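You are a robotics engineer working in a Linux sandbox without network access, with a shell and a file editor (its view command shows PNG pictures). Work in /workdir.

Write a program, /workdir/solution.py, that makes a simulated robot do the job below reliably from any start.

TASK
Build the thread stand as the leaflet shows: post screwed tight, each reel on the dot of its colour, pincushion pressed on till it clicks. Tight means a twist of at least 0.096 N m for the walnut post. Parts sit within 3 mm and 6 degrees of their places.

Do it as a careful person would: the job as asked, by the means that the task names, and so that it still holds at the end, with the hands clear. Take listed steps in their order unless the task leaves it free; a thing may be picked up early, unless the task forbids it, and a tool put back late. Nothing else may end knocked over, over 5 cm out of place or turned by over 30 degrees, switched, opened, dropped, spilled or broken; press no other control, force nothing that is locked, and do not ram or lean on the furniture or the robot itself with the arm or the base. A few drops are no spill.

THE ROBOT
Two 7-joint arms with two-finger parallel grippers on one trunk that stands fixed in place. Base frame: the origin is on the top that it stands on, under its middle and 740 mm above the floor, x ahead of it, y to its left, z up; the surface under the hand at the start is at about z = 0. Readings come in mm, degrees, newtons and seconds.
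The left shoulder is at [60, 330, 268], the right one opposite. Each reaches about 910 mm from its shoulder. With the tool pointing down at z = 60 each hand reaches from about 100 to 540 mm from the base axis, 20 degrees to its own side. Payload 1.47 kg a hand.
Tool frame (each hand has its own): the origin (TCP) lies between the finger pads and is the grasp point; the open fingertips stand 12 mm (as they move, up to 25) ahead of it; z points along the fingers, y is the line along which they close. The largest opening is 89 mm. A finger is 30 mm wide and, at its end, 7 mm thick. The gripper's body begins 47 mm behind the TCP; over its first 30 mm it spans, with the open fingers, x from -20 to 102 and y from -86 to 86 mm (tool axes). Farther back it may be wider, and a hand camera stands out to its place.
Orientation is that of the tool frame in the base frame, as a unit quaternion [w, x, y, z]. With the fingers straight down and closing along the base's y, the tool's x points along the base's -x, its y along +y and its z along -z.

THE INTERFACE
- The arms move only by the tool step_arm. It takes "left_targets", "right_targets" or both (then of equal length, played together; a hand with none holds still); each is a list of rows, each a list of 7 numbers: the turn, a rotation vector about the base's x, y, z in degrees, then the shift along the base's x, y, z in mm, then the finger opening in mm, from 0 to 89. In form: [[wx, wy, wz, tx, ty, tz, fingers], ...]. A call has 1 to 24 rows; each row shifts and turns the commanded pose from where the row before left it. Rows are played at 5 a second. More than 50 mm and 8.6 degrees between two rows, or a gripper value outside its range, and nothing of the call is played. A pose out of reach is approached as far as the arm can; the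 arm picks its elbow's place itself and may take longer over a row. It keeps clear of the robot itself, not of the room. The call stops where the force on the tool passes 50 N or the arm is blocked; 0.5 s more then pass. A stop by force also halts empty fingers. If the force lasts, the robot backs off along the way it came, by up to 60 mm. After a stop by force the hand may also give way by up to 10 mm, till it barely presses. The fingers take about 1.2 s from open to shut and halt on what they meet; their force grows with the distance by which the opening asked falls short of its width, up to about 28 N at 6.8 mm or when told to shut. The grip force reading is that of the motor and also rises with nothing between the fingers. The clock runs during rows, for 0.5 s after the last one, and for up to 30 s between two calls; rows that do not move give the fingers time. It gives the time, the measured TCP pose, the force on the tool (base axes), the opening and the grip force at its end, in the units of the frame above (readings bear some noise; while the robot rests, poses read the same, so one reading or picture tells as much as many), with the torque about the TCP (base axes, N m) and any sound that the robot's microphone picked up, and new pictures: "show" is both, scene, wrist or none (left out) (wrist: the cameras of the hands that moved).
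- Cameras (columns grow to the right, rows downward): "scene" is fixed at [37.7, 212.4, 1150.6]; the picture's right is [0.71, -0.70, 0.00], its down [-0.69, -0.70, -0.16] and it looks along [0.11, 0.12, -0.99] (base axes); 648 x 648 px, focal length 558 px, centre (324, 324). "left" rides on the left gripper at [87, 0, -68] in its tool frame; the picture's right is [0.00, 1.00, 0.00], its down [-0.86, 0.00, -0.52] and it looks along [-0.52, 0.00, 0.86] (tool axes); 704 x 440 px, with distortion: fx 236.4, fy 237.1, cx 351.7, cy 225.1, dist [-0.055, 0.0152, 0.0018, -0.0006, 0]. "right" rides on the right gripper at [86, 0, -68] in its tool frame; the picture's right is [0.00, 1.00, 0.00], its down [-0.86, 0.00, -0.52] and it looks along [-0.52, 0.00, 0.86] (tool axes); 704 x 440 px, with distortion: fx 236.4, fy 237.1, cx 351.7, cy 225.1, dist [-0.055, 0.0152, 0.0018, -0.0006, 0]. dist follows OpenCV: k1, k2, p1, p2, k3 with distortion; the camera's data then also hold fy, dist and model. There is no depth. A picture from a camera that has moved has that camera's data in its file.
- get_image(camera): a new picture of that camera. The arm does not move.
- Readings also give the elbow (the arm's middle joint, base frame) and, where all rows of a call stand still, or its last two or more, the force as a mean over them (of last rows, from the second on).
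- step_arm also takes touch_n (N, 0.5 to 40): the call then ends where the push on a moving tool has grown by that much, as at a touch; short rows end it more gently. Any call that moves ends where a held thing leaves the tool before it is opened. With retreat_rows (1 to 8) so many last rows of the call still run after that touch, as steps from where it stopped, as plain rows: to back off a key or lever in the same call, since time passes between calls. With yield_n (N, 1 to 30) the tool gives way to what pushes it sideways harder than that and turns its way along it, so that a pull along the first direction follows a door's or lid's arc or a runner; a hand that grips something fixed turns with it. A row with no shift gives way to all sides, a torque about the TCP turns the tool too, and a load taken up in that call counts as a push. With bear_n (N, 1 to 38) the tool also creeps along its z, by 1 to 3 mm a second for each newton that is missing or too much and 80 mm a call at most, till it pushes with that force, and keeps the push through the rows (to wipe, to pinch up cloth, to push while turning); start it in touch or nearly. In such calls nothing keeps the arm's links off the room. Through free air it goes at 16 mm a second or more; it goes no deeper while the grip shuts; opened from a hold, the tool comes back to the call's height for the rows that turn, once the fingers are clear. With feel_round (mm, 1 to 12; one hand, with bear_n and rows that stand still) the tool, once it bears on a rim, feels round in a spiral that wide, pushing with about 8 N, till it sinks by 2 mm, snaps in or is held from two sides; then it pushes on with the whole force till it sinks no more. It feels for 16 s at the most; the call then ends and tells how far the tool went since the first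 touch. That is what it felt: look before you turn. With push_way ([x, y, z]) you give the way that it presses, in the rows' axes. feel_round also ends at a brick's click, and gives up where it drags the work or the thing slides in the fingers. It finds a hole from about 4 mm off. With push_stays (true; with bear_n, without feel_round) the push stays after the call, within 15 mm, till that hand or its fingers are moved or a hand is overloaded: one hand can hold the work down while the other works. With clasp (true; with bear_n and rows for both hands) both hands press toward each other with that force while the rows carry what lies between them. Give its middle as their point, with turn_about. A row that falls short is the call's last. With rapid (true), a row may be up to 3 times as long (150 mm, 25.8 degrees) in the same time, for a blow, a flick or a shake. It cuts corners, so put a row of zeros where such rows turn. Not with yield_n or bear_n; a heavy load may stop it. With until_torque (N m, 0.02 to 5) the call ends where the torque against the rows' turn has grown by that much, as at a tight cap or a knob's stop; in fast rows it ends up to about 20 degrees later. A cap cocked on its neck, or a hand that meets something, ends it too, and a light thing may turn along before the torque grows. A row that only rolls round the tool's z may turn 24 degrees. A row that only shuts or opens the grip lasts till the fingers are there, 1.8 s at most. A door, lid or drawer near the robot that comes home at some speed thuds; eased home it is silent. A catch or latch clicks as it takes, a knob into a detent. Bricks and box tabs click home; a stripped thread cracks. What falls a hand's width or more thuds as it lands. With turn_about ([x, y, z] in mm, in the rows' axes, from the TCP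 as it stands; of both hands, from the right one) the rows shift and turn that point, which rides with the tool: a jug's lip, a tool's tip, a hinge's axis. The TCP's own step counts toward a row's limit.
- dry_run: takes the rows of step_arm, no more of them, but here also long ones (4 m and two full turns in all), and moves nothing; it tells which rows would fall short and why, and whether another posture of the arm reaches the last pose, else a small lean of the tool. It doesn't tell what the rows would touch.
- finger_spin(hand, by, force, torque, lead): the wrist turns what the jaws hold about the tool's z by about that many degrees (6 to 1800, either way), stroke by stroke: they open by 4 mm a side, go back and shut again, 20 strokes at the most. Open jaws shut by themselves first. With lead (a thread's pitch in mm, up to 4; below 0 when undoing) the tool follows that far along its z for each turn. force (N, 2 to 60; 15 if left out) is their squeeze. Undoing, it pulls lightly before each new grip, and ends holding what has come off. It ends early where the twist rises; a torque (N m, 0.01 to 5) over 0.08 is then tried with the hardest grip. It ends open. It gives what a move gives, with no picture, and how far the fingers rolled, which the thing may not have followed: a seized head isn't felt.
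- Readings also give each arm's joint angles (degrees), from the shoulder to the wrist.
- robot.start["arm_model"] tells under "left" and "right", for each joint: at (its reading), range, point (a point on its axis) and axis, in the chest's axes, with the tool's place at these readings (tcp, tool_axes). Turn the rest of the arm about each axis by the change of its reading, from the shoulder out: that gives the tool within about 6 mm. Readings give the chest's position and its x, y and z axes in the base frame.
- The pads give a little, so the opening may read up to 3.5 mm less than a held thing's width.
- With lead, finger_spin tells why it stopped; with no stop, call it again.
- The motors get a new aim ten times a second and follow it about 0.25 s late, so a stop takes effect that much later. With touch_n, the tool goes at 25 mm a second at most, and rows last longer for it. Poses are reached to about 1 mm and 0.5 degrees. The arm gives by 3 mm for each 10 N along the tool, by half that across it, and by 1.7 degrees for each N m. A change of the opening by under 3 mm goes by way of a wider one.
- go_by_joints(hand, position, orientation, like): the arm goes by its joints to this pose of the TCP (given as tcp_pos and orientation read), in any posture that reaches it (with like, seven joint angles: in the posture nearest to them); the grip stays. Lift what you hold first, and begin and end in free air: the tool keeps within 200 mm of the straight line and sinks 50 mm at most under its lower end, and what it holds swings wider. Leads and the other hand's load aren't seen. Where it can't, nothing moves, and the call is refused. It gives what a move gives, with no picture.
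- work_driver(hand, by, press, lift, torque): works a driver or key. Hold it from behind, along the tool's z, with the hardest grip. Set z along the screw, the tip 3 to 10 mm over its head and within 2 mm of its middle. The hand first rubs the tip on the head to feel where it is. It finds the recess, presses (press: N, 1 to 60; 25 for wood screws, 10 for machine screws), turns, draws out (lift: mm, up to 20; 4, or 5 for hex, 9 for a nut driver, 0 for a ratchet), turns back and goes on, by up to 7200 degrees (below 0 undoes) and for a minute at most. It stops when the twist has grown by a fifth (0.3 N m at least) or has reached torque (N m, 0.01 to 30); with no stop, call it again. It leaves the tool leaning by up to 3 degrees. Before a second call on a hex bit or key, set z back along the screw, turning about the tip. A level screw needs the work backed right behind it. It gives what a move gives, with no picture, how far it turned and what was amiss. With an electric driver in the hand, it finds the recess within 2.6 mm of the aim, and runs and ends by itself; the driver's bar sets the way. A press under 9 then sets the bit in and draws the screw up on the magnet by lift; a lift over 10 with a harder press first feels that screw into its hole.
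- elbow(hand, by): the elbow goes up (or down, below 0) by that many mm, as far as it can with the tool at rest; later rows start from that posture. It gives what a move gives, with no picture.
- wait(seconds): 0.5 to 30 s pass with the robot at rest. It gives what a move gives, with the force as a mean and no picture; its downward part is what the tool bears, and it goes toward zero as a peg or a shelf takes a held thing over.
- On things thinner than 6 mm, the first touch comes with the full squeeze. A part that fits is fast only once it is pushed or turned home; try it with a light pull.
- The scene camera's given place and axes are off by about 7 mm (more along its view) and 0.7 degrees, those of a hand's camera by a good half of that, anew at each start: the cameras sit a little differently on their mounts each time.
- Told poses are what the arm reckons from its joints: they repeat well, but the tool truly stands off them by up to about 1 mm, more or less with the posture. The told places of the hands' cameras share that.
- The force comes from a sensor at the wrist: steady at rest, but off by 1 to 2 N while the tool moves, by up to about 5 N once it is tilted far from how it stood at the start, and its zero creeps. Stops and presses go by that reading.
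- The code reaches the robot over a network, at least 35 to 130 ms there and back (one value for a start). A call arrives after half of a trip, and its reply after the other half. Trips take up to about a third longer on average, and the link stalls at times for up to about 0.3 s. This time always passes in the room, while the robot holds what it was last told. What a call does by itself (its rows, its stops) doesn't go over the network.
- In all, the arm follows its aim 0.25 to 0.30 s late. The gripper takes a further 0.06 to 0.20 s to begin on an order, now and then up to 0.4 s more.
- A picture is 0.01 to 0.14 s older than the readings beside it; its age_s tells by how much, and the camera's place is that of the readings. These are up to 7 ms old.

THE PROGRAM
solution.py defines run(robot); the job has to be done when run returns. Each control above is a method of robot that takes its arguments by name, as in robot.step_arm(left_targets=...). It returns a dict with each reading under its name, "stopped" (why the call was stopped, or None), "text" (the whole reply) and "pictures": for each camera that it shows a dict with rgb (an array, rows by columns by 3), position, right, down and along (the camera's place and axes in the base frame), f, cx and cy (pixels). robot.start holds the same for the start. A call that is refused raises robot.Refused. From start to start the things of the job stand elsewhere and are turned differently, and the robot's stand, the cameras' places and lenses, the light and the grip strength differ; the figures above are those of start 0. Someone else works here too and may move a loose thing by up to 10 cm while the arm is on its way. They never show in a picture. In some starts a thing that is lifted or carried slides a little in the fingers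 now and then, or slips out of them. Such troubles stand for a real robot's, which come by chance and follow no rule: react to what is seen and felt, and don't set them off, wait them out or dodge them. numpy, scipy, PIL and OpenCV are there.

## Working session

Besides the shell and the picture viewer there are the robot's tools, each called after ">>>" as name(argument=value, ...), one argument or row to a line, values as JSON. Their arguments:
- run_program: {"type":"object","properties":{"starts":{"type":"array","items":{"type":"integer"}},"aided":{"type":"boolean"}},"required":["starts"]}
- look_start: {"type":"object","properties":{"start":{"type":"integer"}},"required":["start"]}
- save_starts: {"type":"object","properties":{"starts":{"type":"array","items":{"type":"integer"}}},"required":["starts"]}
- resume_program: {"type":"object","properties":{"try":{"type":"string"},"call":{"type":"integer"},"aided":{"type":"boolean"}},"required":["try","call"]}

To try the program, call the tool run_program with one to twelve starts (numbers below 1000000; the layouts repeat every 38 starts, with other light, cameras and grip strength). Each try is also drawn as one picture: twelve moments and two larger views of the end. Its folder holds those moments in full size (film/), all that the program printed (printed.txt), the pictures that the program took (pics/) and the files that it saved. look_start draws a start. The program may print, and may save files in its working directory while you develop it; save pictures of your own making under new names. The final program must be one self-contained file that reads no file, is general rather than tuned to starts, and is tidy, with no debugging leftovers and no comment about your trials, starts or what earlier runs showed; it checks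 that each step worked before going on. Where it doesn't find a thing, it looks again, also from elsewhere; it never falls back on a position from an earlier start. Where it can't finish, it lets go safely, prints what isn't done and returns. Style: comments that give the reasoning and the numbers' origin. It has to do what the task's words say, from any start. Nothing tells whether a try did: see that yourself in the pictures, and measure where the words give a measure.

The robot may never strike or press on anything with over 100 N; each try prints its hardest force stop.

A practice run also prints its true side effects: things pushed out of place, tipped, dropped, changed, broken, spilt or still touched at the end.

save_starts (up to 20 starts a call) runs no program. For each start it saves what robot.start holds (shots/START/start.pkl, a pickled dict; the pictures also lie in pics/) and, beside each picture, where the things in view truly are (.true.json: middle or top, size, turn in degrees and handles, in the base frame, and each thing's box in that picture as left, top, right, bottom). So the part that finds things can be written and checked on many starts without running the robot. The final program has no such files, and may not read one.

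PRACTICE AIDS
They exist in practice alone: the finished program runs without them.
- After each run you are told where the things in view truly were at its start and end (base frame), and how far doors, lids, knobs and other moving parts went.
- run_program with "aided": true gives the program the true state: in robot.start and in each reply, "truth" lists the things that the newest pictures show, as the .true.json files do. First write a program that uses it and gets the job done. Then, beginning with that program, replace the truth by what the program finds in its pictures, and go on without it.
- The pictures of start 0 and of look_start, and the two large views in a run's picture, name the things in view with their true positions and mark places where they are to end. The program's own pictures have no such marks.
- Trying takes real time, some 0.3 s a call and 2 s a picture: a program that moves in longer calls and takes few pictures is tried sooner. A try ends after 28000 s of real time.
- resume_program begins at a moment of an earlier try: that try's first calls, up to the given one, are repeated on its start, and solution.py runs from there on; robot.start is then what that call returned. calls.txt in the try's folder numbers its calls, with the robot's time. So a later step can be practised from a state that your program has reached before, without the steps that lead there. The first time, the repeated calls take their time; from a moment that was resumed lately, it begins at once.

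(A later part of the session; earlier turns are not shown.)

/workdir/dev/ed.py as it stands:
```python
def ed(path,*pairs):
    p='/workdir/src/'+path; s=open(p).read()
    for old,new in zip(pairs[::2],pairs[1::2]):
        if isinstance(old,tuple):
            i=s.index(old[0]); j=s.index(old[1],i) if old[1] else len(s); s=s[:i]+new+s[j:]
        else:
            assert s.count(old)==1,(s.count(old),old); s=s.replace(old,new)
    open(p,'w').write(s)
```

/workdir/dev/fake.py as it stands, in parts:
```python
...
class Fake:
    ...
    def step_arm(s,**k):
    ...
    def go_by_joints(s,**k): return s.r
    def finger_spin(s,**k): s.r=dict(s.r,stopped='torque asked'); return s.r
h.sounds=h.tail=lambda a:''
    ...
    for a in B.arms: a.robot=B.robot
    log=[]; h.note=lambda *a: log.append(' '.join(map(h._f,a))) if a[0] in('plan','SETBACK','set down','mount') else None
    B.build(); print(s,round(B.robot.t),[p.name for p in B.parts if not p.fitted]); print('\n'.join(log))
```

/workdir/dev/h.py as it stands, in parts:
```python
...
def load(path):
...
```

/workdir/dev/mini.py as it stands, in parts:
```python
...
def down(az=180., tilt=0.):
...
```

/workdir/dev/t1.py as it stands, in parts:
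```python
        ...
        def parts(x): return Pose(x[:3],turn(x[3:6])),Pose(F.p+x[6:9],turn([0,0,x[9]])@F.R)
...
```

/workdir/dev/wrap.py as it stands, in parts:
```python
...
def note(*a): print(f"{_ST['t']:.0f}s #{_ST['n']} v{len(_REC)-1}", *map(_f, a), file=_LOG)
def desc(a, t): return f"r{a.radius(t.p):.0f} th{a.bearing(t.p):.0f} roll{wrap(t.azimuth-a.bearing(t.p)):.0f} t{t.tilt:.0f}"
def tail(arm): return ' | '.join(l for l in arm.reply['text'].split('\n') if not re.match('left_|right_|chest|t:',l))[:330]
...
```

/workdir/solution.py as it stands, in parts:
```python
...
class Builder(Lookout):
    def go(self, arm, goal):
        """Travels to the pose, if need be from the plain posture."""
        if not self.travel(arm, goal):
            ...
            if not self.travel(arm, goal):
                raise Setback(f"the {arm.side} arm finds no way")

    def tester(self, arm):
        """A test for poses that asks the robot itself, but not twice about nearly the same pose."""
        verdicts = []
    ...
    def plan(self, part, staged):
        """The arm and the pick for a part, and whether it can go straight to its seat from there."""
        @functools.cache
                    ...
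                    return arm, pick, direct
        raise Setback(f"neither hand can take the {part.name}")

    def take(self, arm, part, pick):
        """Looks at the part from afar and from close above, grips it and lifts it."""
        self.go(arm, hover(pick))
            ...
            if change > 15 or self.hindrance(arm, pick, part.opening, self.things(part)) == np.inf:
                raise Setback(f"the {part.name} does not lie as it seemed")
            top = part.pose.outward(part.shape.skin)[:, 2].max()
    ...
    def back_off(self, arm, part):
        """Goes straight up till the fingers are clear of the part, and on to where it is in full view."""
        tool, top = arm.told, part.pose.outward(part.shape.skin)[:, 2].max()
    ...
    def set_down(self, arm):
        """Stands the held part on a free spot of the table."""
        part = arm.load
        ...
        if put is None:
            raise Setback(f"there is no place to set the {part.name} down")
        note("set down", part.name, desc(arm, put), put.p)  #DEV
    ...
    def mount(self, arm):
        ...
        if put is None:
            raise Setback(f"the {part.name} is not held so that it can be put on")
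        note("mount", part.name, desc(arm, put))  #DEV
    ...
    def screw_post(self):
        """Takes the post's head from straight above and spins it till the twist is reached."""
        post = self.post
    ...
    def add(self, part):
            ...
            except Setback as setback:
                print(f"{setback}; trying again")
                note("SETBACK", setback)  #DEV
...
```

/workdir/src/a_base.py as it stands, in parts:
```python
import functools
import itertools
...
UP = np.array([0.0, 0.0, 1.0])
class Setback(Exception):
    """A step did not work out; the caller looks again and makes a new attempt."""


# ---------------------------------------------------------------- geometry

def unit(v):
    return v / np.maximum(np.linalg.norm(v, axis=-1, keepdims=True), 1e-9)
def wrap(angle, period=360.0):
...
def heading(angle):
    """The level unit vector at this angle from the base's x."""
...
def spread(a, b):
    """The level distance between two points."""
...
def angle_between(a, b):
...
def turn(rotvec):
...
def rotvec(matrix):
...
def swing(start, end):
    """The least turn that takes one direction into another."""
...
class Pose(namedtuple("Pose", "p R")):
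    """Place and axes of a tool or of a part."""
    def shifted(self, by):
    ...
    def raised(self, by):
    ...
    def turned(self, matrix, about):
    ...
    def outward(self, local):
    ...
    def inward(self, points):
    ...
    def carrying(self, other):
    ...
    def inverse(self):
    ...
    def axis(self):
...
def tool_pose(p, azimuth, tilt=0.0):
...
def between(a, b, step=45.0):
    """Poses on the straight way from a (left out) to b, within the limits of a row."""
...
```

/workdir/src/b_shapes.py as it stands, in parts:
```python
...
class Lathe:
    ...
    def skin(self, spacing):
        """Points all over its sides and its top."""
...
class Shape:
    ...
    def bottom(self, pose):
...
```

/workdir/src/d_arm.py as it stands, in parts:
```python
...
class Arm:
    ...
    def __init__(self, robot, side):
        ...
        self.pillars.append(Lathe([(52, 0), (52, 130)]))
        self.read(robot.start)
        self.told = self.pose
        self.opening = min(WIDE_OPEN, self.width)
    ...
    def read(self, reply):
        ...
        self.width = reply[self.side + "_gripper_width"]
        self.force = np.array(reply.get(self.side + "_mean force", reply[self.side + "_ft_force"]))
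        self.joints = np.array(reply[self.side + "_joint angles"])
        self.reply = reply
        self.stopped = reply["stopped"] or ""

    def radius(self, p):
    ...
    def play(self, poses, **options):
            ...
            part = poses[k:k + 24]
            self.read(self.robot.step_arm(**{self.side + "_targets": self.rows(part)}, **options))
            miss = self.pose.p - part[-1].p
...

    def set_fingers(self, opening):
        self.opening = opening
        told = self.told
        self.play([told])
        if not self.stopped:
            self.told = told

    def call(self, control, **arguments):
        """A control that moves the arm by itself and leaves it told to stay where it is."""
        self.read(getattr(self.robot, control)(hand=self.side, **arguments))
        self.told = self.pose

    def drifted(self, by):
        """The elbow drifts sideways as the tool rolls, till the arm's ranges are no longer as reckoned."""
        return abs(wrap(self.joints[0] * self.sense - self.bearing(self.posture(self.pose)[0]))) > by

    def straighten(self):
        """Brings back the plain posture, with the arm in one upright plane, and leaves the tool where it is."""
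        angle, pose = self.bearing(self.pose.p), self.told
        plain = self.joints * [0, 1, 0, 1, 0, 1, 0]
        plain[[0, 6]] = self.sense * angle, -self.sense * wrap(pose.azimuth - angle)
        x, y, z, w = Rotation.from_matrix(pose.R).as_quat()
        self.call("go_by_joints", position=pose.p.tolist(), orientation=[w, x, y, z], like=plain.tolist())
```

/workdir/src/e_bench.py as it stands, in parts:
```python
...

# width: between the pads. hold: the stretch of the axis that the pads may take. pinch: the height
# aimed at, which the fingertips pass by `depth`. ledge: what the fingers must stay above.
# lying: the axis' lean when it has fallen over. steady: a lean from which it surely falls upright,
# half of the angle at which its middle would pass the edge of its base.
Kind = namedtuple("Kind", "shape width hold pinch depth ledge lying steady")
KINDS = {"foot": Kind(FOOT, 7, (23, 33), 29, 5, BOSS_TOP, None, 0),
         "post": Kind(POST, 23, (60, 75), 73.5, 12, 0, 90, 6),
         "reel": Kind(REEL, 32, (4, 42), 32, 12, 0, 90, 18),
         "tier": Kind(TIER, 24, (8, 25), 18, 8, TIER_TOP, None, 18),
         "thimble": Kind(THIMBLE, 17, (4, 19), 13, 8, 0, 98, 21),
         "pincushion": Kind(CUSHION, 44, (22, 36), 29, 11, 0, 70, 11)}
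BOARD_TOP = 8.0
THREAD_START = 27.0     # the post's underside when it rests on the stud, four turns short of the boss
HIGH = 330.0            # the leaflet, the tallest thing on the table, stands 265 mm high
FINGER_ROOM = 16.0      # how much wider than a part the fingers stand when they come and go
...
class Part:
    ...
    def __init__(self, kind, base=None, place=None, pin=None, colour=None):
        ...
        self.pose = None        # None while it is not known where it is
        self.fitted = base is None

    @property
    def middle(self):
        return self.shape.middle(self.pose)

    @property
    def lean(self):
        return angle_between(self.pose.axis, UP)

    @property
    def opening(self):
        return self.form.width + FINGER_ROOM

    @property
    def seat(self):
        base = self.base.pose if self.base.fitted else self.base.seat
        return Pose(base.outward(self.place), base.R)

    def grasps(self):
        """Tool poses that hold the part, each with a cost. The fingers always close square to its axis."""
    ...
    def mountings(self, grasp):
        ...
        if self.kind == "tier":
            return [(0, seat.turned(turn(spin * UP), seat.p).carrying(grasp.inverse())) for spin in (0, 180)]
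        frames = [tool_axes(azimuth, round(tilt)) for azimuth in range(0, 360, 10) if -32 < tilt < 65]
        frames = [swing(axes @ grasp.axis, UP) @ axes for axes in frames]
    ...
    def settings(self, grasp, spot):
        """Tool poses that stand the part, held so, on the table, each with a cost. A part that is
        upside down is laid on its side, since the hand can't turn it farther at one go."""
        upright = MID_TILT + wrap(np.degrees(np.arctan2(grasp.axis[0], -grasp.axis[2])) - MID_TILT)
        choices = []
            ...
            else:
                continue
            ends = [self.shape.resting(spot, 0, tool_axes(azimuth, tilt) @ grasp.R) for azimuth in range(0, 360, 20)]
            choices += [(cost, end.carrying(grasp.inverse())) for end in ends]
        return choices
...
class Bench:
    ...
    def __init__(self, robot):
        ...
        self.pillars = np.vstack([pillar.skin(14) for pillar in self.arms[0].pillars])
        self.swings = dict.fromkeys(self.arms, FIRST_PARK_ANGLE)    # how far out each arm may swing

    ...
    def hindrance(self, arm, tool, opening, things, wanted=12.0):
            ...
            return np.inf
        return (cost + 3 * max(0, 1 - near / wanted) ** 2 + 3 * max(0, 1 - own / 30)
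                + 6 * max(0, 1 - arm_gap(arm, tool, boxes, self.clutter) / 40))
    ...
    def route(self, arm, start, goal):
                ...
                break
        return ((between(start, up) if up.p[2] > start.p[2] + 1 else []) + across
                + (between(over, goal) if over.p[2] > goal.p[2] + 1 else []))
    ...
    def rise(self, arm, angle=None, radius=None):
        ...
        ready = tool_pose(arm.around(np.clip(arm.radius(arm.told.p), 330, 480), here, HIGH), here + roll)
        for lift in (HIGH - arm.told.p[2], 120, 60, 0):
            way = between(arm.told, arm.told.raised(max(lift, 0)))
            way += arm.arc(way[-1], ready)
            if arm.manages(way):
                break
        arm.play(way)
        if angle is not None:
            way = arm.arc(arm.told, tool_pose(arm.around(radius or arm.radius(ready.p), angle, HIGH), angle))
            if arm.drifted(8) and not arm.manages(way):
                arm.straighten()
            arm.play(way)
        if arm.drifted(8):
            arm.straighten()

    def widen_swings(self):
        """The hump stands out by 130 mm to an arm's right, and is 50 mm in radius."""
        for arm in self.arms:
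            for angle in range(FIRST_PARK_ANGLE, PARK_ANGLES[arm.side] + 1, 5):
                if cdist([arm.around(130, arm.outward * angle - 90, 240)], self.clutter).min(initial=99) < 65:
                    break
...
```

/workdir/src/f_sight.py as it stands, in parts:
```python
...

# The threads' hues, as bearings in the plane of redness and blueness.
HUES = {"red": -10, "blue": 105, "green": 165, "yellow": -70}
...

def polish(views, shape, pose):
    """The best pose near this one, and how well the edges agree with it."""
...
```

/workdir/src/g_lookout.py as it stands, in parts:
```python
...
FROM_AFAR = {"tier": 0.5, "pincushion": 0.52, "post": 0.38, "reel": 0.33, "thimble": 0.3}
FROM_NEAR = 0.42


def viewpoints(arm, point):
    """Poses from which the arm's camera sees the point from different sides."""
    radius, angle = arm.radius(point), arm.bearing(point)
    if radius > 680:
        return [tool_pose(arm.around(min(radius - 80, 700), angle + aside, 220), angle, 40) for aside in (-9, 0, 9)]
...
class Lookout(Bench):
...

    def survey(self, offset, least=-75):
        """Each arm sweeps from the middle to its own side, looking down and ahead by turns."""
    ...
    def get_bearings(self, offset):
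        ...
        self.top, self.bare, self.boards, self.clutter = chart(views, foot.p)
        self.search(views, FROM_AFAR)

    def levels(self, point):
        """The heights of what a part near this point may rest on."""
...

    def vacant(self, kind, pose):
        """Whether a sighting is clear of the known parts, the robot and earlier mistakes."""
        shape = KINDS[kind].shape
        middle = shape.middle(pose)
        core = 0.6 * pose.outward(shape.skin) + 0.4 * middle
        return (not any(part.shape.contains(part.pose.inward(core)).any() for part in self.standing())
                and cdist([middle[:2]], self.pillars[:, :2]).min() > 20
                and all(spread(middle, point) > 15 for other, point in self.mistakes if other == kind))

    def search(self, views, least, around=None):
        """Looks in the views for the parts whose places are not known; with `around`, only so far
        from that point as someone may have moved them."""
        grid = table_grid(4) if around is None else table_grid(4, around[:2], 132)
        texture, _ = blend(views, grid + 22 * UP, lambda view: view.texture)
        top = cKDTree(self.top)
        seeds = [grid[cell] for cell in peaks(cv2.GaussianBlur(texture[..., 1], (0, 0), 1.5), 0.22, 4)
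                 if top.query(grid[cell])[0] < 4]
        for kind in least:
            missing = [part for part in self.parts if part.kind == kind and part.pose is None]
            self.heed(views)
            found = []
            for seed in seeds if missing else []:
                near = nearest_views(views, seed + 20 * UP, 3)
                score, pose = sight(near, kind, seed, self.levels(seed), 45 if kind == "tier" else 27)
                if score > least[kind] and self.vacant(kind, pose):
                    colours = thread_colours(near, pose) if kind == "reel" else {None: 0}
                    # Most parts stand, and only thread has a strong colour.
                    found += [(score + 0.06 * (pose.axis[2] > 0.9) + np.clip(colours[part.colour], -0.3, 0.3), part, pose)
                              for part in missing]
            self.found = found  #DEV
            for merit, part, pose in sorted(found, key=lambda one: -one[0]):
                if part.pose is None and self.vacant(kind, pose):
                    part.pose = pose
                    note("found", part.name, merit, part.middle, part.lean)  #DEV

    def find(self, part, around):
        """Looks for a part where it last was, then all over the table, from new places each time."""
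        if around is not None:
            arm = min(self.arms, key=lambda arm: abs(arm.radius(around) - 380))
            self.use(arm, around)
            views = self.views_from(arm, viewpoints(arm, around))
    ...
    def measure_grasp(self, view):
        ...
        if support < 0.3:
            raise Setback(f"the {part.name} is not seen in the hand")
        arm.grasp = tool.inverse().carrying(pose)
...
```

```bash
cd /workdir/dev; cat > /tmp/e1.py <<'E'
from ed import ed
ed('a_base.py','''    """A step did not work out; the caller looks again and makes a new attempt."""
''','''    """A step did not work out; the caller looks again and makes a new attempt."""


class Impasse(Exception):
    """More attempts would not help."""
''')
ed('d_arm.py',
'''        self.read(robot.start)
''','''        self.clicked = False                        # whether a click was heard as it moved
        self.read(robot.start)
''',
'''        self.force = np.array(reply.get(self.side + "_mean force", reply[self.side + "_ft_force"]))
''','''        self.force = np.array(reply.get(self.side + "_mean force", reply[self.side + "_ft_force"]))  #DEV
''',
'''        self.reply = reply
        self.stopped = reply["stopped"] or ""
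''','''        self.reply = reply  #DEV
        self.stopped = reply["stopped"] or ""
        self.clicked |= any("snap" in line or "click" in line for line in reply["text"].splitlines() if "heard" in line)

    def ask(self, control, **arguments):
        try:
            self.read(getattr(self.robot, control)(**arguments))
        except self.robot.Refused as refusal:
            raise Setback(f"the robot refused {control}: {refusal}") from refusal
''',
'''self.read(self.robot.step_arm(**{self.side + "_targets": self.rows(part)}, **options))''',
'''self.ask("step_arm", **{self.side + "_targets": self.rows(part)}, **options)''',
('    def set_fingers(',None),
'''    def set_fingers(self, opening):
        self.opening = opening
        told = self.told
        self.play([told])
        if not self.stopped:
            self.told = told

    def call(self, control, **arguments):
        """A control that moves the arm by itself and leaves it told to stay where it is."""
        self.ask(control, hand=self.side, **arguments)
        self.told = self.pose

    def drifted(self, by):
        """The elbow drifts sideways as the tool rolls, and the wrist may flip over after a steep
        tilt; the arm's ranges are then no longer as reckoned."""
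        aside = wrap(self.joints[0] * self.sense - self.bearing(self.posture(self.pose)[0]))
        return abs(aside) > by or abs(self.joints[4]) > 45 + by or self.joints[5] < 0

    def straighten(self, pose):
        """Goes to the pose in the plain posture, with the arm in one upright plane, if the robot finds a way."""
        angle = self.bearing(pose.p)
        plain = [self.sense * angle, -15, 0, 125, 0, 80, -self.sense * wrap(pose.azimuth - angle)]
        x, y, z, w = Rotation.from_matrix(pose.R).as_quat()
        try:
            self.call("go_by_joints", position=pose.p.tolist(), orientation=[w, x, y, z], like=[*map(float, plain)])
        except Setback as setback:
            note("straighten", setback)  #DEV
            return False
        return True
''')
ed('e_bench.py',
('# width: between','BOARD_TOP = 8'),
'''# width: between the pads. hold: the stretch of the axis that the pads may take. pinch: the height
# aimed at, which the fingertips pass by `depth`. ledge: what the fingers must stay above.
# lying: the axis' lean when it has fallen over. steady: a lean from which it surely falls upright,
# half of the angle at which its middle would pass the edge of its base.
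# wobble: how many degrees it may lean towards a pad, as they only touch it on a narrow rim.
# slack: how far it can slip down and still be caught; the post is, by its spigot.
Kind = namedtuple("Kind", "shape width hold pinch depth ledge lying steady wobble slack", defaults=(0.1, 0))
KINDS = {"foot": Kind(FOOT, 7, (23, 33), 29, 5, BOSS_TOP, None, 0),
         "post": Kind(POST, 23, (60, 75), 73.5, 12, 0, 90, 6, wobble=2.5, slack=40),
         "reel": Kind(REEL, 32, (4, 42), 32, 12, 0, 90, 18),
         "tier": Kind(TIER, 24, (8, 25), 18, 8, TIER_TOP, None, 18),
         "thimble": Kind(THIMBLE, 17, (4, 19), 13, 8, 0, 98, 21),
         "pincushion": Kind(CUSHION, 44, (22, 36), 29, 11, 0, 70, 11)}
''',
'''        self.fitted = base is None
''','''        self.last_seen = None   # where to begin looking for it then
        self.tint = np.zeros(4)     # how strongly a reel has shown each of the threads' colours
        self.fitted = base is None
''',
'''    def grasps(self):''','''    @property
    def seated(self):
        """The task allows 3 mm and 6 degrees. Nothing can sink below its seat but the post, along its
        thread; and the pincushion is too round to show a lean."""
        off = self.middle - self.shape.middle(self.seat)
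        spin = wrap(bearing(self.pose.R[:, 0]) - bearing(self.seat.R[:, 0]), 180) if self.kind == "tier" else 0
        lean = self.lean if self.kind != "pincushion" else 0
        return np.hypot(*off[:2]) < 3 and -9 < off[2] < 4 and max(lean, abs(spin)) < 5

    def lose(self, near):
        self.pose, self.last_seen, self.fitted = None, near, False

    def girth(self, grasp, width):
        """How thick it is between the pads when it is held so."""
        x, y, z = grasp.outward(self.shape.skin).T
        return 2 * np.abs(y[(np.abs(x) < 16) & (z < fingertip(width) + 1) & (z > fingertip(width) - 40)]).max(initial=0)

    def grasps(self):''',
'''            return [(0, seat.turned(turn(spin * UP), seat.p).carrying(grasp.inverse())) for spin in (0, 180)]
''','''            # At a steeper tilt the tier would hide the stand from the camera.
            return [(0, seat.turned(turn(spin * UP), seat.p).carrying(grasp.inverse())) for spin in (0, 180) if tilt < 15]
''',
'''        """Tool poses that stand the part, held so, on the table, each with a cost. A part that is
        upside down is laid on its side, since the hand can't turn it farther at one go."""''',
'''        """Tool poses that stand the part, held so, on the table, each with a cost. A part that is
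        upside down is laid on its side, since the hand can't turn it farther at one go; so is one
        that has swung too far in the fingers."""''',
'''            else:
                continue
            ends =''','''            else:
                cost = 12
            ends =''',
'''        self.swings = dict.fromkeys''','''        self.snags = []     # poses on the way to which the hand met something that was not seen
        self.swings = dict.fromkeys''',
'''        return (cost + 3 * max(0, 1 - near''','''        cost += 3 * sum(spread(snag.p, tool.p) < 25 and abs(snag.R[:, 1] @ tool.R[:, 1]) > 0.9 for snag in self.snags)
        return (cost + 3 * max(0, 1 - near''',
'''        return ((between(start, up) if''','''        if arm.load and arm.load.form.slack:
            up, over = up.raised(arm.load.form.slack), over.raised(arm.load.form.slack)
            across = arm.arc(up, over)
        return ((between(start, up) if''',
('''        for lift in (HIGH - arm.told.p[2], 120''','    def widen_swings'),
'''        for lift in (HIGH - arm.told.p[2], 120, 60, 0):
            way = between(arm.told, arm.told.raised(max(lift, 0)))
            way += arm.arc(way[-1], ready)
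            if arm.manages(way):
                arm.play(way)
                break
        else:
            arm.line(arm.told.raised(max(HIGH - arm.told.p[2], 0)))
            if not (arm.straighten(ready) or arm.straighten(tool_pose(arm.around(400, here, HIGH + 100), here))):
                raise Setback(f"the {arm.side} arm finds no way up")
        if angle is not None:
            goal = tool_pose(arm.around(radius or arm.radius(ready.p), angle, HIGH), angle)
            if arm.drifted(8) and not arm.manages(arm.arc(arm.told, goal)):
                arm.straighten(arm.told)
            arm.play(arm.arc(arm.told, goal))
        if arm.drifted(8):
            arm.straighten(arm.told)

''')
ed('f_sight.py',
("# The threads' hues",'def polish('),
'''# What tells each thread's colour, as weights of redness and blueness. Shade only moves a tone
# along the wood's line (see russet), so red and green are judged across that line.
THREADS = {"green": (-1, -0.45), "blue": (0, 0.5), "red": (1, 0.45), "yellow": (0, -0.5)}


def thread_tint(views, pose):
    """How strongly a reel shows each colour. Blur mixes the flanges' wood into the thread, so
    only the more vivid third of what is seen counts."""
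    tints = paint(views, REEL, pose, 8, 34)[:, 1:] @ np.array(list(THREADS.values())).T
    third = len(tints) // 3 + 1
    return tints[np.argsort(-tints.max(axis=1))[:third]].sum(axis=0) / third


def looks_right(views, kind, pose):
    """Walnut is dark where it has no sheen, the cushion is red, and steel is bluer than any wood."""
    tones = paint(views, KINDS[kind].shape, pose, {"pincushion": 20, "post": 15}.get(kind, 0), SHOULDER)
    if len(tones) < 5:
        return False
    redness = np.median(tones[:, 1])
    return {"post": np.percentile(tones[:, 0], 25) < -0.4 and redness > 0.03, "pincushion": redness > 0.13,
            "thimble": np.percentile(tones[:, 2], 90) > 0.05}.get(kind, True)


''')
ed('g_lookout.py',
'''    radius, angle = arm.radius(point), arm.bearing(point)
''','''    radius, angle = arm.radius(point), arm.bearing(point)
''',
'''    def survey(self''','''    def views_round(self, point):
        arm = min(self.arms, key=lambda arm: abs(arm.radius(point) - 380))
        self.use(arm, point)
        views = self.views_from(arm, viewpoints(arm, point))
        if not views:
            raise Setback(f"the {arm.side} arm finds no place to look from")
        return views

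    def survey(self''',
'''        self.search(views, FROM_AFAR)

    def levels''','''        self.search(views, FROM_AFAR)

    def levels''',
('    def vacant(',None),
'''    def vacant(self, kind, pose):
        """Whether a sighting is clear of the known parts and of the robot."""
        shape = KINDS[kind].shape
        middle = shape.middle(pose)
        core = 0.6 * pose.outward(shape.skin) + 0.4 * middle
        return (all(part.shape.contains(part.pose.inward(core)).mean() < 0.06 for part in self.standing())
                and cdist([middle[:2]], self.pillars[:, :2]).min() > 20)

    def search(self, views, least, around=None, reach=132):
        """Looks in the views for the parts whose places are not known; with `around`, only within
        reach of that point, by default so far as someone may have moved them."""
        grid = table_grid(4) if around is None else table_grid(4, around[:2], reach)
        texture, _ = blend(views, grid + 22 * UP, lambda view: view.texture)
        top = cKDTree(self.top)
        seeds = [grid[cell] for cell in peaks(cv2.GaussianBlur(texture[..., 1], (0, 0), 1.5), 0.22, 4)
                 if top.query(grid[cell])[0] < 4]
        for kind in least:
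            missing = [part for part in self.parts if part.kind == kind and part.pose is None]
            self.heed(views)
            found = []
            for seed in seeds if missing else []:
                near = nearest_views(views, seed + 20 * UP, 3)
                score, pose = sight(near, kind, seed, self.levels(seed), 45 if kind == "tier" else 27)
                if pose is None:
                    continue
                middle = KINDS[kind].shape.middle(pose)
                score -= 0.12 * sum(other == kind and spread(middle, point) < 15 for other, point in self.mistakes)
                if score > least[kind]:
                    tint = thread_tint(near, pose) if kind == "reel" else np.zeros(4)
                    # Most parts stand, and only thread has a strong colour.
                    found.append((score + 0.06 * (pose.axis[2] > 0.9) + min(tint.max(), 0.2), pose, tint))
            for merit, pose, tint in sorted(found, key=lambda one: -one[0]):
                if missing and self.vacant(kind, pose):
                    part = missing.pop(0)
                    part.pose, part.tint = pose, tint
                    note("found", part.name, merit, part.middle, part.lean, 100 * tint)  #DEV
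        self.name_reels()

    def name_reels(self):
        """Shares the colours out among the loose reels; side by side they are told apart even in deep shade."""
        reels = [part for part in self.standing() + [part for part in self.parts if part.pose is None]
                 if part.colour and not part.fitted]
        columns = [list(THREADS).index(reel.colour) for reel in reels]
        order = max(itertools.permutations(reels), key=lambda order: sum(
            other.tint[column] + 0.005 * (other is reel) for reel, other, column in zip(reels, order, columns)))
        for reel, known in zip(reels, [(other.pose, other.last_seen, other.tint) for other in order]):
            reel.pose, reel.last_seen, reel.tint = known

    def find(self, part):
        """Looks for a part on its pin and round where it last was, then all over the table, from new
        places and with less doubt each time."""
        around, part.last_seen = part.last_seen, None
        if around is not None:
            views, seat = self.views_round(around), part.seat.p
            if spread(around, seat) < 130:
                self.measure_stand(views, part)
                self.heed(views)
                score, pose = sight(views, part.kind, part.seat.p, [seat[2], seat[2] + part.pin], 3)
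                note("on pin", part.name, score, pose and pose.p - part.seat.p)  #DEV
                if score > FROM_NEAR:
                    part.pose = pose
                    return
            self.search(views, dict.fromkeys(FROM_AFAR, FROM_NEAR), around, 220)
        while part.pose is None:
            if part.surveys == len(SURVEY_OFFSETS):
                raise Impasse(f"the {part.name} is not to be seen")
            self.search(self.survey(SURVEY_OFFSETS[part.surveys]),
                        {kind: least - 0.025 * part.surveys for kind, least in FROM_AFAR.items()})
            part.surveys += 1

    def examine(self, views, part):
        """Measures a part in close views. If the latest does not show it there, it is looked for anew."""
        self.heed(views, part)
        middle, (score, pose) = part.middle, polish(views, part.shape, part.pose)
        # One view can hardly tell a part on a board from a bigger one beyond it, so the pose
        # known so far stands unless another is clearly better.
        score, pose = max((score + 0.07, pose), sight(views, part.kind, middle, self.levels(middle), 18), key=lambda one: one[0])
        latest = agreement(views[-1:], part.shape, pose, np.zeros((1, 3)), 1)[0]
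        note("examine", part.name, score, latest, part.shape.middle(pose), angle_between(pose.axis, UP))  #DEV
        if min(score, latest + 0.07) < FROM_NEAR:
            self.mistakes.append((part.kind, middle))
            part.lose(middle)
            self.search(views[-1:], {part.kind: FROM_NEAR}, middle)
            raise Setback(f"the {part.name} is not where it was seen")
        part.pose = pose
        if part.colour:
            part.tint = (part.tint + thread_tint(views, pose)) / 2
            note("tint", 100 * part.tint)  #DEV
            self.name_reels()
            if part.pose is not pose:
                raise Setback(f"what seemed to be the {part.name} has another colour")

    def mind_neighbours(self, view, part):
        """Someone may have moved another part into the hand's way."""
        for other in self.standing(part):
            if not other.fitted and spread(other.middle, part.middle) < 190 and view.shows(other.pose.outward(other.shape.skin)).all():
                self.heed([view], other)
                score, _ = polish([view], other.shape, other.pose)
                note("neighbour", other.name, score)  #DEV
                if score < FROM_AFAR[other.kind]:
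                    middle, pose, other.pose = other.middle, other.pose, None
                    self.search([view], {other.kind: FROM_NEAR}, middle)
                    other.pose = other.pose or pose

    def measure_grasp(self, view):
        """Fits the held part, which may have slid down or swung between the pads; tells whether it is seen."""
        arm, tool = view.arm, view.tool
        part, wobble = arm.load, arm.load.form.wobble
        self.heed([view], part)
        start, across = tool.carrying(arm.grasp), tool.R[:, 1]
        axes = np.column_stack([np.cross(across, start.axis), across, start.axis])

        def fitted(guess, spreads, reaches):
            pose, support = settle([view], part.shape, guess, spreads, reaches, axes)
            grasp = tool.inverse().carrying(pose)
            return support * (abs(part.girth(grasp, arm.width) - arm.width) < 5), grasp

        support, grasp = fitted(start, [1.5, 0.5 + wobble / 3, 1, wobble, 0.05, 5], (4, 2.5, 1.5, 1.5))
        first = support  #DEV
        guesses = [(0, 0)] if support > 0.55 else itertools.product(np.arange(0, 20 + part.form.slack, 6), (0, -12, 12, -24, 24))
        # Seen end on, a swing hardly shows and edges behind the part may feign one, so a change
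        # is only believed if it fits clearly better.
        merit = support + 0.1
        for slide, pitch in guesses:
            guess = start.shifted(-slide * UP).turned(turn(pitch * across), tool.outward(15 * UP))
            other = fitted(guess, [2, 0.5 + wobble / 3, 2, wobble, 2, 5], (6, 4, 2.5, 1.5, 1.5))
            if other[0] - abs(pitch) / 400 > merit:
                (support, grasp), merit = other, other[0] - abs(pitch) / 400
        pose = tool.carrying(grasp)  #DEV
        note("grasp", part.name, first, support, arm.width, (part.shape.middle(pose) - part.shape.middle(start)) @ axes, rotvec(pose.R @ start.R.T) @ axes)  #DEV
        if support > 0.3:
            arm.grasp = grasp
        return support > 0.3

    def measure_stand(self, views, part):
        """Fits what the part goes on, and sets the whole stand's place by the top of the part's pin.
        If it is not where it was, it is looked for as far as someone may have moved it."""
        base, spreads, reaches = part.base, [4, 4, 1.2, 0.3, 0.3, 3], (8, 5, 3, 2, 1.5, 1.5)
        self.heed(views, base)
        seen, support = settle(views, base.shape, base.pose, spreads, reaches)
        note("stand", base.name, support, seen.p - base.pose.p, rotvec(seen.R @ base.pose.R.T))  #DEV
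        if support < 0.5:
            shifts = table_grid(3, (0, 0), 27).reshape(-1, 3)
            guesses = [base.pose.turned(turn(yaw * UP), base.pose.p).shifted(seed)
                       for seed in table_grid(50, (0, 0), 100).reshape(-1, 3) for yaw in range(-40, 41, 10)]
            scores = np.array([agreement(views, base.shape, guess, shifts, 3) for guess in guesses])
            fits = [settle(views, base.shape, guesses[k].shifted(shifts[scores[k].argmax()]), spreads, reaches)
                    for k in np.argsort(-scores.max(axis=1))[:8]]
            seen, support = max([(seen, support)] + fits, key=lambda one: one[1])
            note("stand anew", base.name, support, seen.p - base.pose.p, rotvec(seen.R @ base.pose.R.T))  #DEV
        if support < 0.35:
            raise Setback(f"the {base.name} is not where it was")
        level = seen.turned(swing(seen.axis, UP), seen.outward(part.place + part.pin * UP))
        change = level.raised(base.pose.p[2] - level.p[2]).carrying(base.pose.inverse())
        for other in self.parts:
            if other.fitted:
                other.pose = change.carrying(other.pose)

    def check_seat(self, views, part):
        """Makes sure that the part is seen in its seat."""
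        self.measure_stand(views, part)
        self.heed(views, part)
        score, part.pose = polish(views, part.shape, part.seat)
        note("sits", part.name, score, part.middle - part.shape.middle(part.seat), rotvec(part.pose.R @ part.seat.R.T))  #DEV
        if score < 0.35 or not part.seated or not looks_right(views, part.kind, part.pose):
            part.lose(part.seat.p)
            raise Setback(f"the {part.name} is not seen in its seat")
''',
'''FROM_NEAR = 0.42
''','''FROM_NEAR = 0.42
SURVEY_OFFSETS = (15, 0, -12, 8, -6)    # degrees by which one survey's stops differ from another's
''')
ed('e_bench.py','''        self.tint = np.zeros(4) ''','''        self.surveys = 0        # how often the whole table has been searched for it
        self.tint = np.zeros(4) ''')
E
python - < /tmp/e1.py && cat > ../src/h_job.py <<'E'


# ---------------------------------------------------------------- the job

ATTEMPTS = 12
EASY = 2.6          # a transfer that costs more is better split in two, by way of the table
TIGHT = 0.15        # N m: the task asks for 0.096, and the wrist's reading is good to about 0.02
PITCH = 1.25        # mm, of the stud's M8 thread
PEG_ROOM = 150.0    # how far a peg must be from an arm's axis for a hand to get at it
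MOST_DRAG = 42.0    # nothing is to end 50 mm out of place


class Builder(Lookout):
    """Takes the steps of the leaflet."""

    def go(self, arm, goal):
        """Travels to the pose, if need be from the plain posture."""
        if not self.travel(arm, goal):
            self.rise(arm, arm.bearing(goal.p))
            if not self.travel(arm, goal):
                self.snags.append(goal)
                raise Setback(f"the {arm.side} arm finds no way")

    def creep(self, arm, goal, errand):
        """Goes the last stretch slowly, and no farther than to a light touch."""
        if not arm.line(goal, step=5, touch_n=5):
            note("touch", arm.pose.p - goal.p, arm.force, arm.stopped)  #DEV
            self.snags.append(goal)
            raise Setback(f"the hand was stopped on its way to the {errand}")

    def tester(self, arm):
        """A test for poses that asks the robot itself, but not twice about nearly the same pose."""
        verdicts = []

        def reached(tool):
            for other, verdict in verdicts:
                if np.abs(other.R - tool.R).max() < (0.02 if verdict else 0.15) and np.abs(other.p - tool.p).max() < 8:
                    return verdict
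            if len(verdicts) < 50:
                verdicts.append((tool, self.reaches(arm, tool)))
                note("reach", verdicts[-1][1], desc(arm, tool))  #DEV
                return verdicts[-1][1]
            return False
        return reached

    def first_reached(self, arm, choices):
        return next(filter(self.tester(arm), (tool for _, tool in choices)), None)

    def handiest(self, offers, point):
        """The arm and the pose, out of each arm's ranked choices, that is best and within reach."""
        for arm, choices in sorted([offer for offer in offers if offer[1]],
                                   key=lambda offer: offer[1][0][0] + self.parked(offer[0])):
            self.use(arm, point)
            tool = self.first_reached(arm, choices)
            if tool:
                return arm, tool
        raise Setback("neither hand gets at the stand")

    def plan(self, part, staged):
        """The arm and the pick for a part, and whether it can go straight to its seat from there."""
        @functools.cache
        def transfers(arm, direct):
            if direct:
                return self.transfers(arm, part, lambda grasp: self.mountings(arm, part, grasp))
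            spots = self.spots(part)
            return self.transfers(arm, part, lambda grasp: self.settings(arm, part, grasp, spots))

        for direct, most in ((True, np.inf if staged else EASY), (False, np.inf), (True, np.inf)):
            offers = [(arm, [one for one in transfers(arm, direct) if one[0] < most]) for arm in self.arms]
            for arm, options in sorted([offer for offer in offers if offer[1]],
                                       key=lambda offer: offer[1][0][0] + 0.4 * self.parked(offer[0])):
                self.use(arm, part.middle)
                arm.opening = part.opening
                reached = self.tester(arm)
                pick = next((pick for _, pick, put in options if reached(put) and reached(pick)), None)
                note("plan", part.name, arm.side, direct, options[0][0], pick and desc(arm, pick))  #DEV
                if pick:
                    return arm, pick, direct
        # It may not lie as it seemed from afar.
        self.mistakes.append((part.kind, part.middle))
        part.lose(part.middle)
        raise Setback(f"neither hand can take the {part.name}")

    def grip(self, arm, part):
        arm.set_fingers(0)
        width = arm.width
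        note("grip", part.name, width, arm.force)  #DEV
        if abs(width - part.form.width) > 5:
            arm.set_fingers(part.opening)
            raise Setback(f"the fingers closed to {width:.0f} mm on the {part.name}")

    def take(self, arm, part, pick):
        """Looks at the part from afar and from close above, grips it and lifts it."""
        self.go(arm, hover(pick))
        views = []
        for last in (False, True):
            before = part.middle
            views.append(self.look(arm))
            self.examine(views, part)
            aim = pick.shifted(part.middle - before)
            change, pick = min(((np.linalg.norm(tool.p - aim.p) + np.linalg.norm(rotvec(tool.R @ aim.R.T)), tool)
                                for _, tool in part.grasps()), key=lambda one: one[0], default=(np.inf, None))
            if not last:
                pose = part.pose
                self.mind_neighbours(views[0], part)
                change += 99 * (part.pose is not pose)
            if change > 15 or self.hindrance(arm, pick, part.opening, self.things(part)) == np.inf:
                raise Setback(f"the {part.name} does not lie as it seemed")
            if last:
                self.creep(arm, pick, part.name)
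            elif not arm.line(self.clear_of(pick, part), step=20):
                self.snags.append(pick)
                raise Setback(f"the hand was stopped above the {part.name}")
        self.grip(arm, part)
        grasp = part.held_by(arm.pose)
        # The pads bring the part to the middle between them.
        arm.load, arm.grasp = part, grasp.shifted([0, -grasp.outward(part.form.pinch * UP)[1], 0])
        # No part weighs 1 N, so a pull of several means that it is fast or caught.
        if not arm.line(pick.raised(10), step=5, touch_n=7) and arm.width > 3:
            note("pull", arm.pose.p - pick.p, arm.force, arm.stopped)  #DEV
            arm.line(pick, step=5, touch_n=7)
            self.let_go(arm)
            raise Setback(f"the {part.name} does not come up")
        if arm.width < 3 or not arm.line(pick.raised(40), step=10):
            raise Setback(f"the {part.name} did not come up with the hand")

    @staticmethod
    def clear_of(tool, part):
        """The pose raised till the open fingertips are well above the part."""
        top = part.pose.outward(part.shape.skin)[:, 2].max()
        return tool.raised(max(0, top + 8 - tool.outward(fingertip(part.opening) * UP)[2]))

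    def let_go(self, arm):
        part = arm.load
        part.pose = arm.pose.carrying(arm.grasp)
        arm.load = None
        arm.set_fingers(part.opening)
        self.back_off(arm, part)

    def back_off(self, arm, part):
        """Goes straight up till the fingers are clear of the part, and on to where it is in full view."""
        clear, aloof = self.clear_of(arm.told, part), hover(arm.told)
        arm.play(between(arm.told, clear, 12) + between(clear, aloof.raised(max(0, clear.p[2] - aloof.p[2])), 25))

    def set_down(self, arm):
        """Stands the held part on a free spot of the table."""
        part = arm.load
        part.pose = arm.pose.carrying(arm.grasp)
        put = self.first_reached(arm, self.settings(arm, part, arm.grasp, self.spots(part)))
        if put is None:
            self.rise(arm)
            raise Setback(f"there is no place to set the {part.name} down")
        note("set down", part.name, desc(arm, put), put.p)  #DEV
        self.go(arm, put.raised(30 + part.form.slack))
        seen = self.measure_grasp(self.look(arm))
        held = put.carrying(arm.grasp)
        if seen and angle_between(held.axis, part.pose.axis) > 0 and part.form.steady / 2 < angle_between(held.axis, UP) < 30:
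            upright = put.turned(swing(held.axis, UP), held.p)
            put = upright if self.hindrance(arm, upright, part.opening, self.things(part)) < np.inf else put
        put = put.raised(max(-part.shape.bottom(put.carrying(arm.grasp)), -hand_bottom(put, part.opening)))
        if seen:
            arm.line(put.raised(12), step=10)
        arm.line(put.raised(-5), step=1.5, touch_n=2.5)
        note("set", arm.pose.p - put.p, arm.force, arm.stopped[:40])  #DEV
        self.let_go(arm)
        axes = swing(part.pose.axis, UP) @ part.pose.R if part.lean < 30 else part.pose.R
        part.pose = part.shape.resting(part.middle, 0, axes)

    def mount(self, arm):
        """Carries the held part over its pin, sees how both stand, and puts it on."""
        part = arm.load
        top = max(other.pose.p[2] + other.shape.height for other in self.parts if other.fitted)
        for _ in range(3):
            put = self.first_reached(arm, self.mountings(arm, part, arm.grasp))
            if put is None:
                raise Setback(f"the {part.name} is not held so that it can be put on")
            note("mount", part.name, desc(arm, put))  #DEV
            early = put.carrying(arm.grasp).p[2] - part.seat.p[2]
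            put = put.raised(-early)
            self.go(arm, put.raised(max(top + 20 - part.seat.p[2], part.pin + 35 + part.form.slack)))
            for height in (part.pin + 10, part.pin + 3):
                put = self.aim(arm, put)
                if put is None or self.hindrance(arm, put.raised(early), part.opening, self.things(part)) == np.inf:
                    break
                arm.told = arm.pose
                arm.line(put.raised(max(arm.pose.p[2] - put.p[2], height)), step=10)
                self.creep(arm, put.raised(height), part.base.name)
            else:
                return self.slide_on(arm, put, early)
        raise Setback(f"the {part.name} does not keep its place in the fingers")

    def aim(self, arm, put):
        """Sees the part and its pin in one picture, in which the camera's errors nearly cancel, and
        gives the mounting nearest to the planned one; None if things have changed too much for that."""
        part, view = arm.load, self.look(arm)
        if not self.measure_grasp(view):
            raise Setback(f"the {part.name} is not seen in the hand")
        self.measure_stand([view], part)
        _, new = min(part.mountings(arm.grasp), key=lambda one: one[0] + np.abs(one[1].R - put.R).max(), default=(0, None))
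        return new if new and spread(new.p, put.p) < 15 else None

    def slide_on(self, arm, put, early):
        """Lowers the part on its pin, feeling for the hole if it meets the pin's top, and lets go."""
        part = arm.load
        arm.told, arm.clicked = arm.pose, False
        note("aim", arm.pose.p - put.p, rotvec(arm.pose.R @ put.R.T))  #DEV
        for felt in (False, True):
            level = put.raised(arm.told.p[2] - put.p[2])
            arm.play([level] + between(level, put.raised(early if early > 1 else -3), 2), touch_n=4)
            short = arm.pose.p[2] - put.p[2]
            note("slide", part.name, arm.pose.p - put.p, arm.force, arm.width, arm.stopped[:40])  #DEV
            # Once it is well on its pin it finds its own way down, better than when it is held.
            if felt or short < max(part.pin - 12, early + 2) or arm.width < 3:
                break
            arm.play([arm.told] * 3, bear_n=8, feel_round=4, push_way=[0, 0, -1])
            note("feel", arm.pose.p - put.p, arm.force, tail(arm))  #DEV
            if not (arm.clicked or "sank" in arm.stopped):
                raise Setback(f"the {part.name} does not find its pin")
            arm.told = arm.pose
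            put = put.shifted((arm.pose.p - put.p) * [1, 1, 0])
        if part is self.cushion:
            self.press(arm)
        self.let_go(arm)
        self.check_seat([self.look(arm)], part)

    def press(self, arm):
        """Presses no harder than it takes, since the arm also pushes sideways as it gives."""
        for force in (10, 16, 24, 32):
            if not arm.clicked:
                arm.play([arm.told] * 8, bear_n=force, push_way=[0, 0, -1])
                arm.told = arm.pose
                note("press", force, arm.pose.p, arm.force, tail(arm))  #DEV
        if not arm.clicked:
            raise Setback("the pincushion does not click")

    def screw_post(self):
        """Takes the post's head from straight above and spins it till the twist is reached."""
        post, things = self.post, self.things(self.post)
        height = (post.form.pinch + fingertip(post.form.width) - post.form.depth) * UP
        point = post.seat.outward(height)

        def choices(arm):
            """The fingers sweep round as they spin, and the wrist needs room to roll both ways."""
            azimuths = arm.bearing(point) + np.arange(-90, 91, 30)
            costs = [abs(azimuth - arm.bearing(point)) / 90
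                     + sum(self.hindrance(arm, tool_pose(point, azimuth + roll), post.opening, things) for roll in (-60, 0, 60))
                     for azimuth in azimuths]
            return [(costs[k], tool_pose(point, azimuths[k])) for k in np.argsort(costs)]

        arm, grip = self.handiest([(arm, choices(arm)) for arm in self.arms], point)
        arm.opening = post.opening
        self.go(arm, grip.raised(60))
        self.check_seat([self.look(arm)], post)
        grip = Pose(post.seat.outward(height), grip.R)
        arm.told = arm.pose
        arm.line(grip.raised(60))
        self.creep(arm, grip, "post")
        for _ in range(3):
            arm.call("finger_spin", by=900, force=20, torque=TIGHT, lead=PITCH)
            note("spin", arm.pose.p - grip.p, tail(arm))  #DEV
            tight = "torque asked" in arm.stopped
            if tight:
                break
        arm.set_fingers(post.opening)
        self.back_off(arm, post)
        if not tight:
            # It has not taken the thread, and is to be put on anew.
            post.pose = post.seat.raised(5)
            raise Setback("the post does not get tight")
        post.place, post.pin = BOSS_TOP * UP, STUD_TOP - BOSS_TOP
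        self.check_seat([self.look(arm)], post)

    def make_room(self):
        """No hand gets at a peg that is close by an arm's column. The foot is then drawn away by its stud."""
        foot = self.foot

        def room(shift):
            return min(arm.radius(foot.pose.outward(peg) + shift) for arm in self.arms for peg in PEGS.values())

        if room(0) > PEG_ROOM - 15:
            return
        others, rest = cKDTree(np.vstack([self.things(foot), self.clutter])[:, :2]), self.foot_found - foot.pose.p
        shifts = [rest + length * heading(angle) for angle in range(0, 360, 10) for length in (0, MOST_DRAG - 10, MOST_DRAG)]
        shift = max(shifts, key=lambda shift: room(shift) - 9 * max(0, FOOT.radius + 8 - others.query((foot.pose.p + shift)[:2])[0]))
        pegs = FOOT.skin[(FOOT.skin[:, 2] > BOSS_TOP) & (np.hypot(*FOOT.skin[:, :2].T) > PEG_CIRCLE / 2)]
        things = np.vstack([self.things(foot), foot.pose.outward(pegs)])
        arm, pick = self.handiest([(arm, self.ranked(arm, foot, foot.grasps(), things)) for arm in self.arms], foot.pose.p)
        note("drag", arm.side, desc(arm, pick), shift, room(shift))  #DEV
        arm.opening, before = foot.opening, foot.pose
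        self.go(arm, pick.raised(70))
        self.measure_stand([self.look(arm)], self.post)
        pick = pick.shifted(foot.pose.p - before.p)
        arm.line(pick.raised(70))
        self.creep(arm, pick, "stud")
        self.grip(arm, foot)
        arm.line(pick.shifted(shift), step=3)
        note("dragged", arm.pose.p - pick.p, arm.force, arm.stopped)  #DEV
        foot.pose = foot.pose.shifted((arm.pose.p - pick.p) * [1, 1, 0])
        arm.set_fingers(foot.opening)
        arm.line(arm.told.raised(70), step=12)
        self.measure_stand([self.look(arm)], self.post)
        if spread(foot.pose.p, before.p + shift) > 8:
            raise Setback("the foot did not come along")

    def add(self, part):
        """One step of the leaflet. A part that no hand can take straight to its seat goes by way of the table."""
        if part.pose is None:
            self.find(part)
        for staged in range(4):
            if part.seated:
                break
            arm, pick, direct = self.plan(part, staged)
            self.take(arm, part, pick)
            if direct:
                self.mount(arm)
            else:
                self.set_down(arm)
        if not part.seated:
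            raise Setback(f"the {part.name} is not in its seat yet")
        if part is self.post:
            self.screw_post()
        part.pose = Pose(part.seat.p, swing(part.pose.axis, UP) @ part.pose.R)
        part.fitted = True

    def finish(self):
        """A last look at the thimbles, the only parts that nothing holds down; one that is off is put back."""
        thimbles = [part for part in self.parts if part.kind == "thimble"]
        for part in thimbles:
            if not part.fitted:
                self.add(part)
        views = self.views_round(self.tier.pose.p)
        for part in thimbles:
            self.check_seat(views, part)

    def recover(self):
        """After a setback the hands go up, and a part that is still in the fingers is set down."""
        for arm in self.arms:
            if arm.load:
                # Fingers from which a part has slipped need a moment to shut.
                arm.play([arm.told] * 4)
                if arm.width < 3:
                    arm.load.lose(arm.pose.p)
                    arm.load = None
            if not self.parked(arm):
                arm.line(arm.told.raised(np.clip(200 - arm.told.p[2], 0, 70)), step=10)
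            if arm.load:
                self.set_down(arm)

    def insist(self, step, *arguments):
        """Tries a step till it works."""
        for attempt in range(ATTEMPTS):
            try:
                if attempt:
                    self.recover()
                return step(*arguments)
            except Setback as setback:
                print(f"{setback}; trying again")
                note("SETBACK", setback)  #DEV
        raise Impasse(f"a step failed {ATTEMPTS} times")

    def build(self):
        offsets = itertools.cycle(SURVEY_OFFSETS)
        self.insist(lambda: self.get_bearings(next(offsets) - SURVEY_OFFSETS[0]))
        self.foot_found = self.foot.pose.p
        self.insist(self.make_room)
        for part in self.parts[1:]:
            self.insist(self.add, part)
        self.insist(self.finish)

    def leave(self):
        """Empties the hands without letting anything fall, and takes them clear."""
        for arm in self.arms:
            with contextlib.suppress(Setback):
                if arm.load:
                    self.recover()
            with contextlib.suppress(Setback):
                if arm.load:
                    arm.line(arm.told.raised(-arm.told.p[2]), step=4, touch_n=3)
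                    self.let_go(arm)
                self.park(arm)


def run(robot):
    builder = Builder(robot)
    try:
        builder.build()
    except Impasse as impasse:
        print(f"Giving up: {impasse}.")
        note("IMPASSE", impasse)  #DEV
    builder.leave()
    undone = [part.name for part in builder.parts if not part.fitted]
    print(f"Not put on: {', '.join(undone)}." if undone else "The thread stand is built.")
E
sed -i 's/^import functools/import contextlib\nimport functools/' ../src/a_base.py; cat fake.py
```

```text
from plan import *
import h
class Fake:
    class Refused(Exception): pass
    def __init__(s,st):
        s.start=st; s.r=dict(st); s.B=None; s.t=0
    def pose(s,side):
        w,x,y,z=s.r[side+'_orientation']; return Pose(np.array(s.r[side+'_tcp_pos'],float),Rotation.from_quat([x,y,z,w]).as_matrix())
    def put(s,side,P):
        x,y,z,w=Rotation.from_matrix(P.R).as_quat(); s.r=dict(s.r); s.r[side+'_orientation']=[w,x,y,z]; s.r[side+'_tcp_pos']=list(P.p)
        a=[a for a in s.B.arms if a.side==side][0]; j=list(s.r[side+'_joint angles']); j[0]=a.sense*a.bearing(a.posture(P)[0]); s.r[side+'_joint angles']=j; s.r['stopped']=None; s.r['text']='click'
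    def step_arm(s,**k):
        side='left' if 'left_targets' in k else 'right'; P=s.pose(side); rows=k[side+'_targets']; assert 1<=len(rows)<=24
        for r in rows:
            assert np.linalg.norm(r[:3])<=8.6 and np.linalg.norm(r[3:6])<=50,r
            P=Pose(P.p+r[3:6],turn(r[:3])@P.R)
        s.put(side,P); s.r[side+'_gripper_width']=r[6] or s.cur.form.width; s.t+=len(rows)*.2+.6; return s.r
    def dry_run(s,**k): return {'text':'ok'}
    def go_by_joints(s,**k): return s.r
    def finger_spin(s,**k): s.r=dict(s.r,stopped='torque asked'); return s.r
h.sounds=h.tail=lambda a:''
class T(Builder):
    def look(s,arm): return None
    def examine(s,v,p): s.robot.cur=p
    def mind_neighbours(s,*a): pass
    def measure_grasp(s,*a): pass
    def measure_stand(s,*a): pass
    def get_bearings(s,*a): pass
    def sits(s,v,p): p.pose=p.seat; return True
for s in map(int,sys.argv[1:]):
    B=bench(s,T); B.robot=Fake(B.robot.start); B.robot.B=B; B.widen_swings()
    for a in B.arms: a.robot=B.robot
    log=[]; h.note=lambda *a: log.append(' '.join(map(h._f,a))) if a[0] in('plan','SETBACK','set down','mount') else None
    B.build(); print(s,round(B.robot.t),[p.name for p in B.parts if not p.fitted]); print('\n'.join(log))
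```

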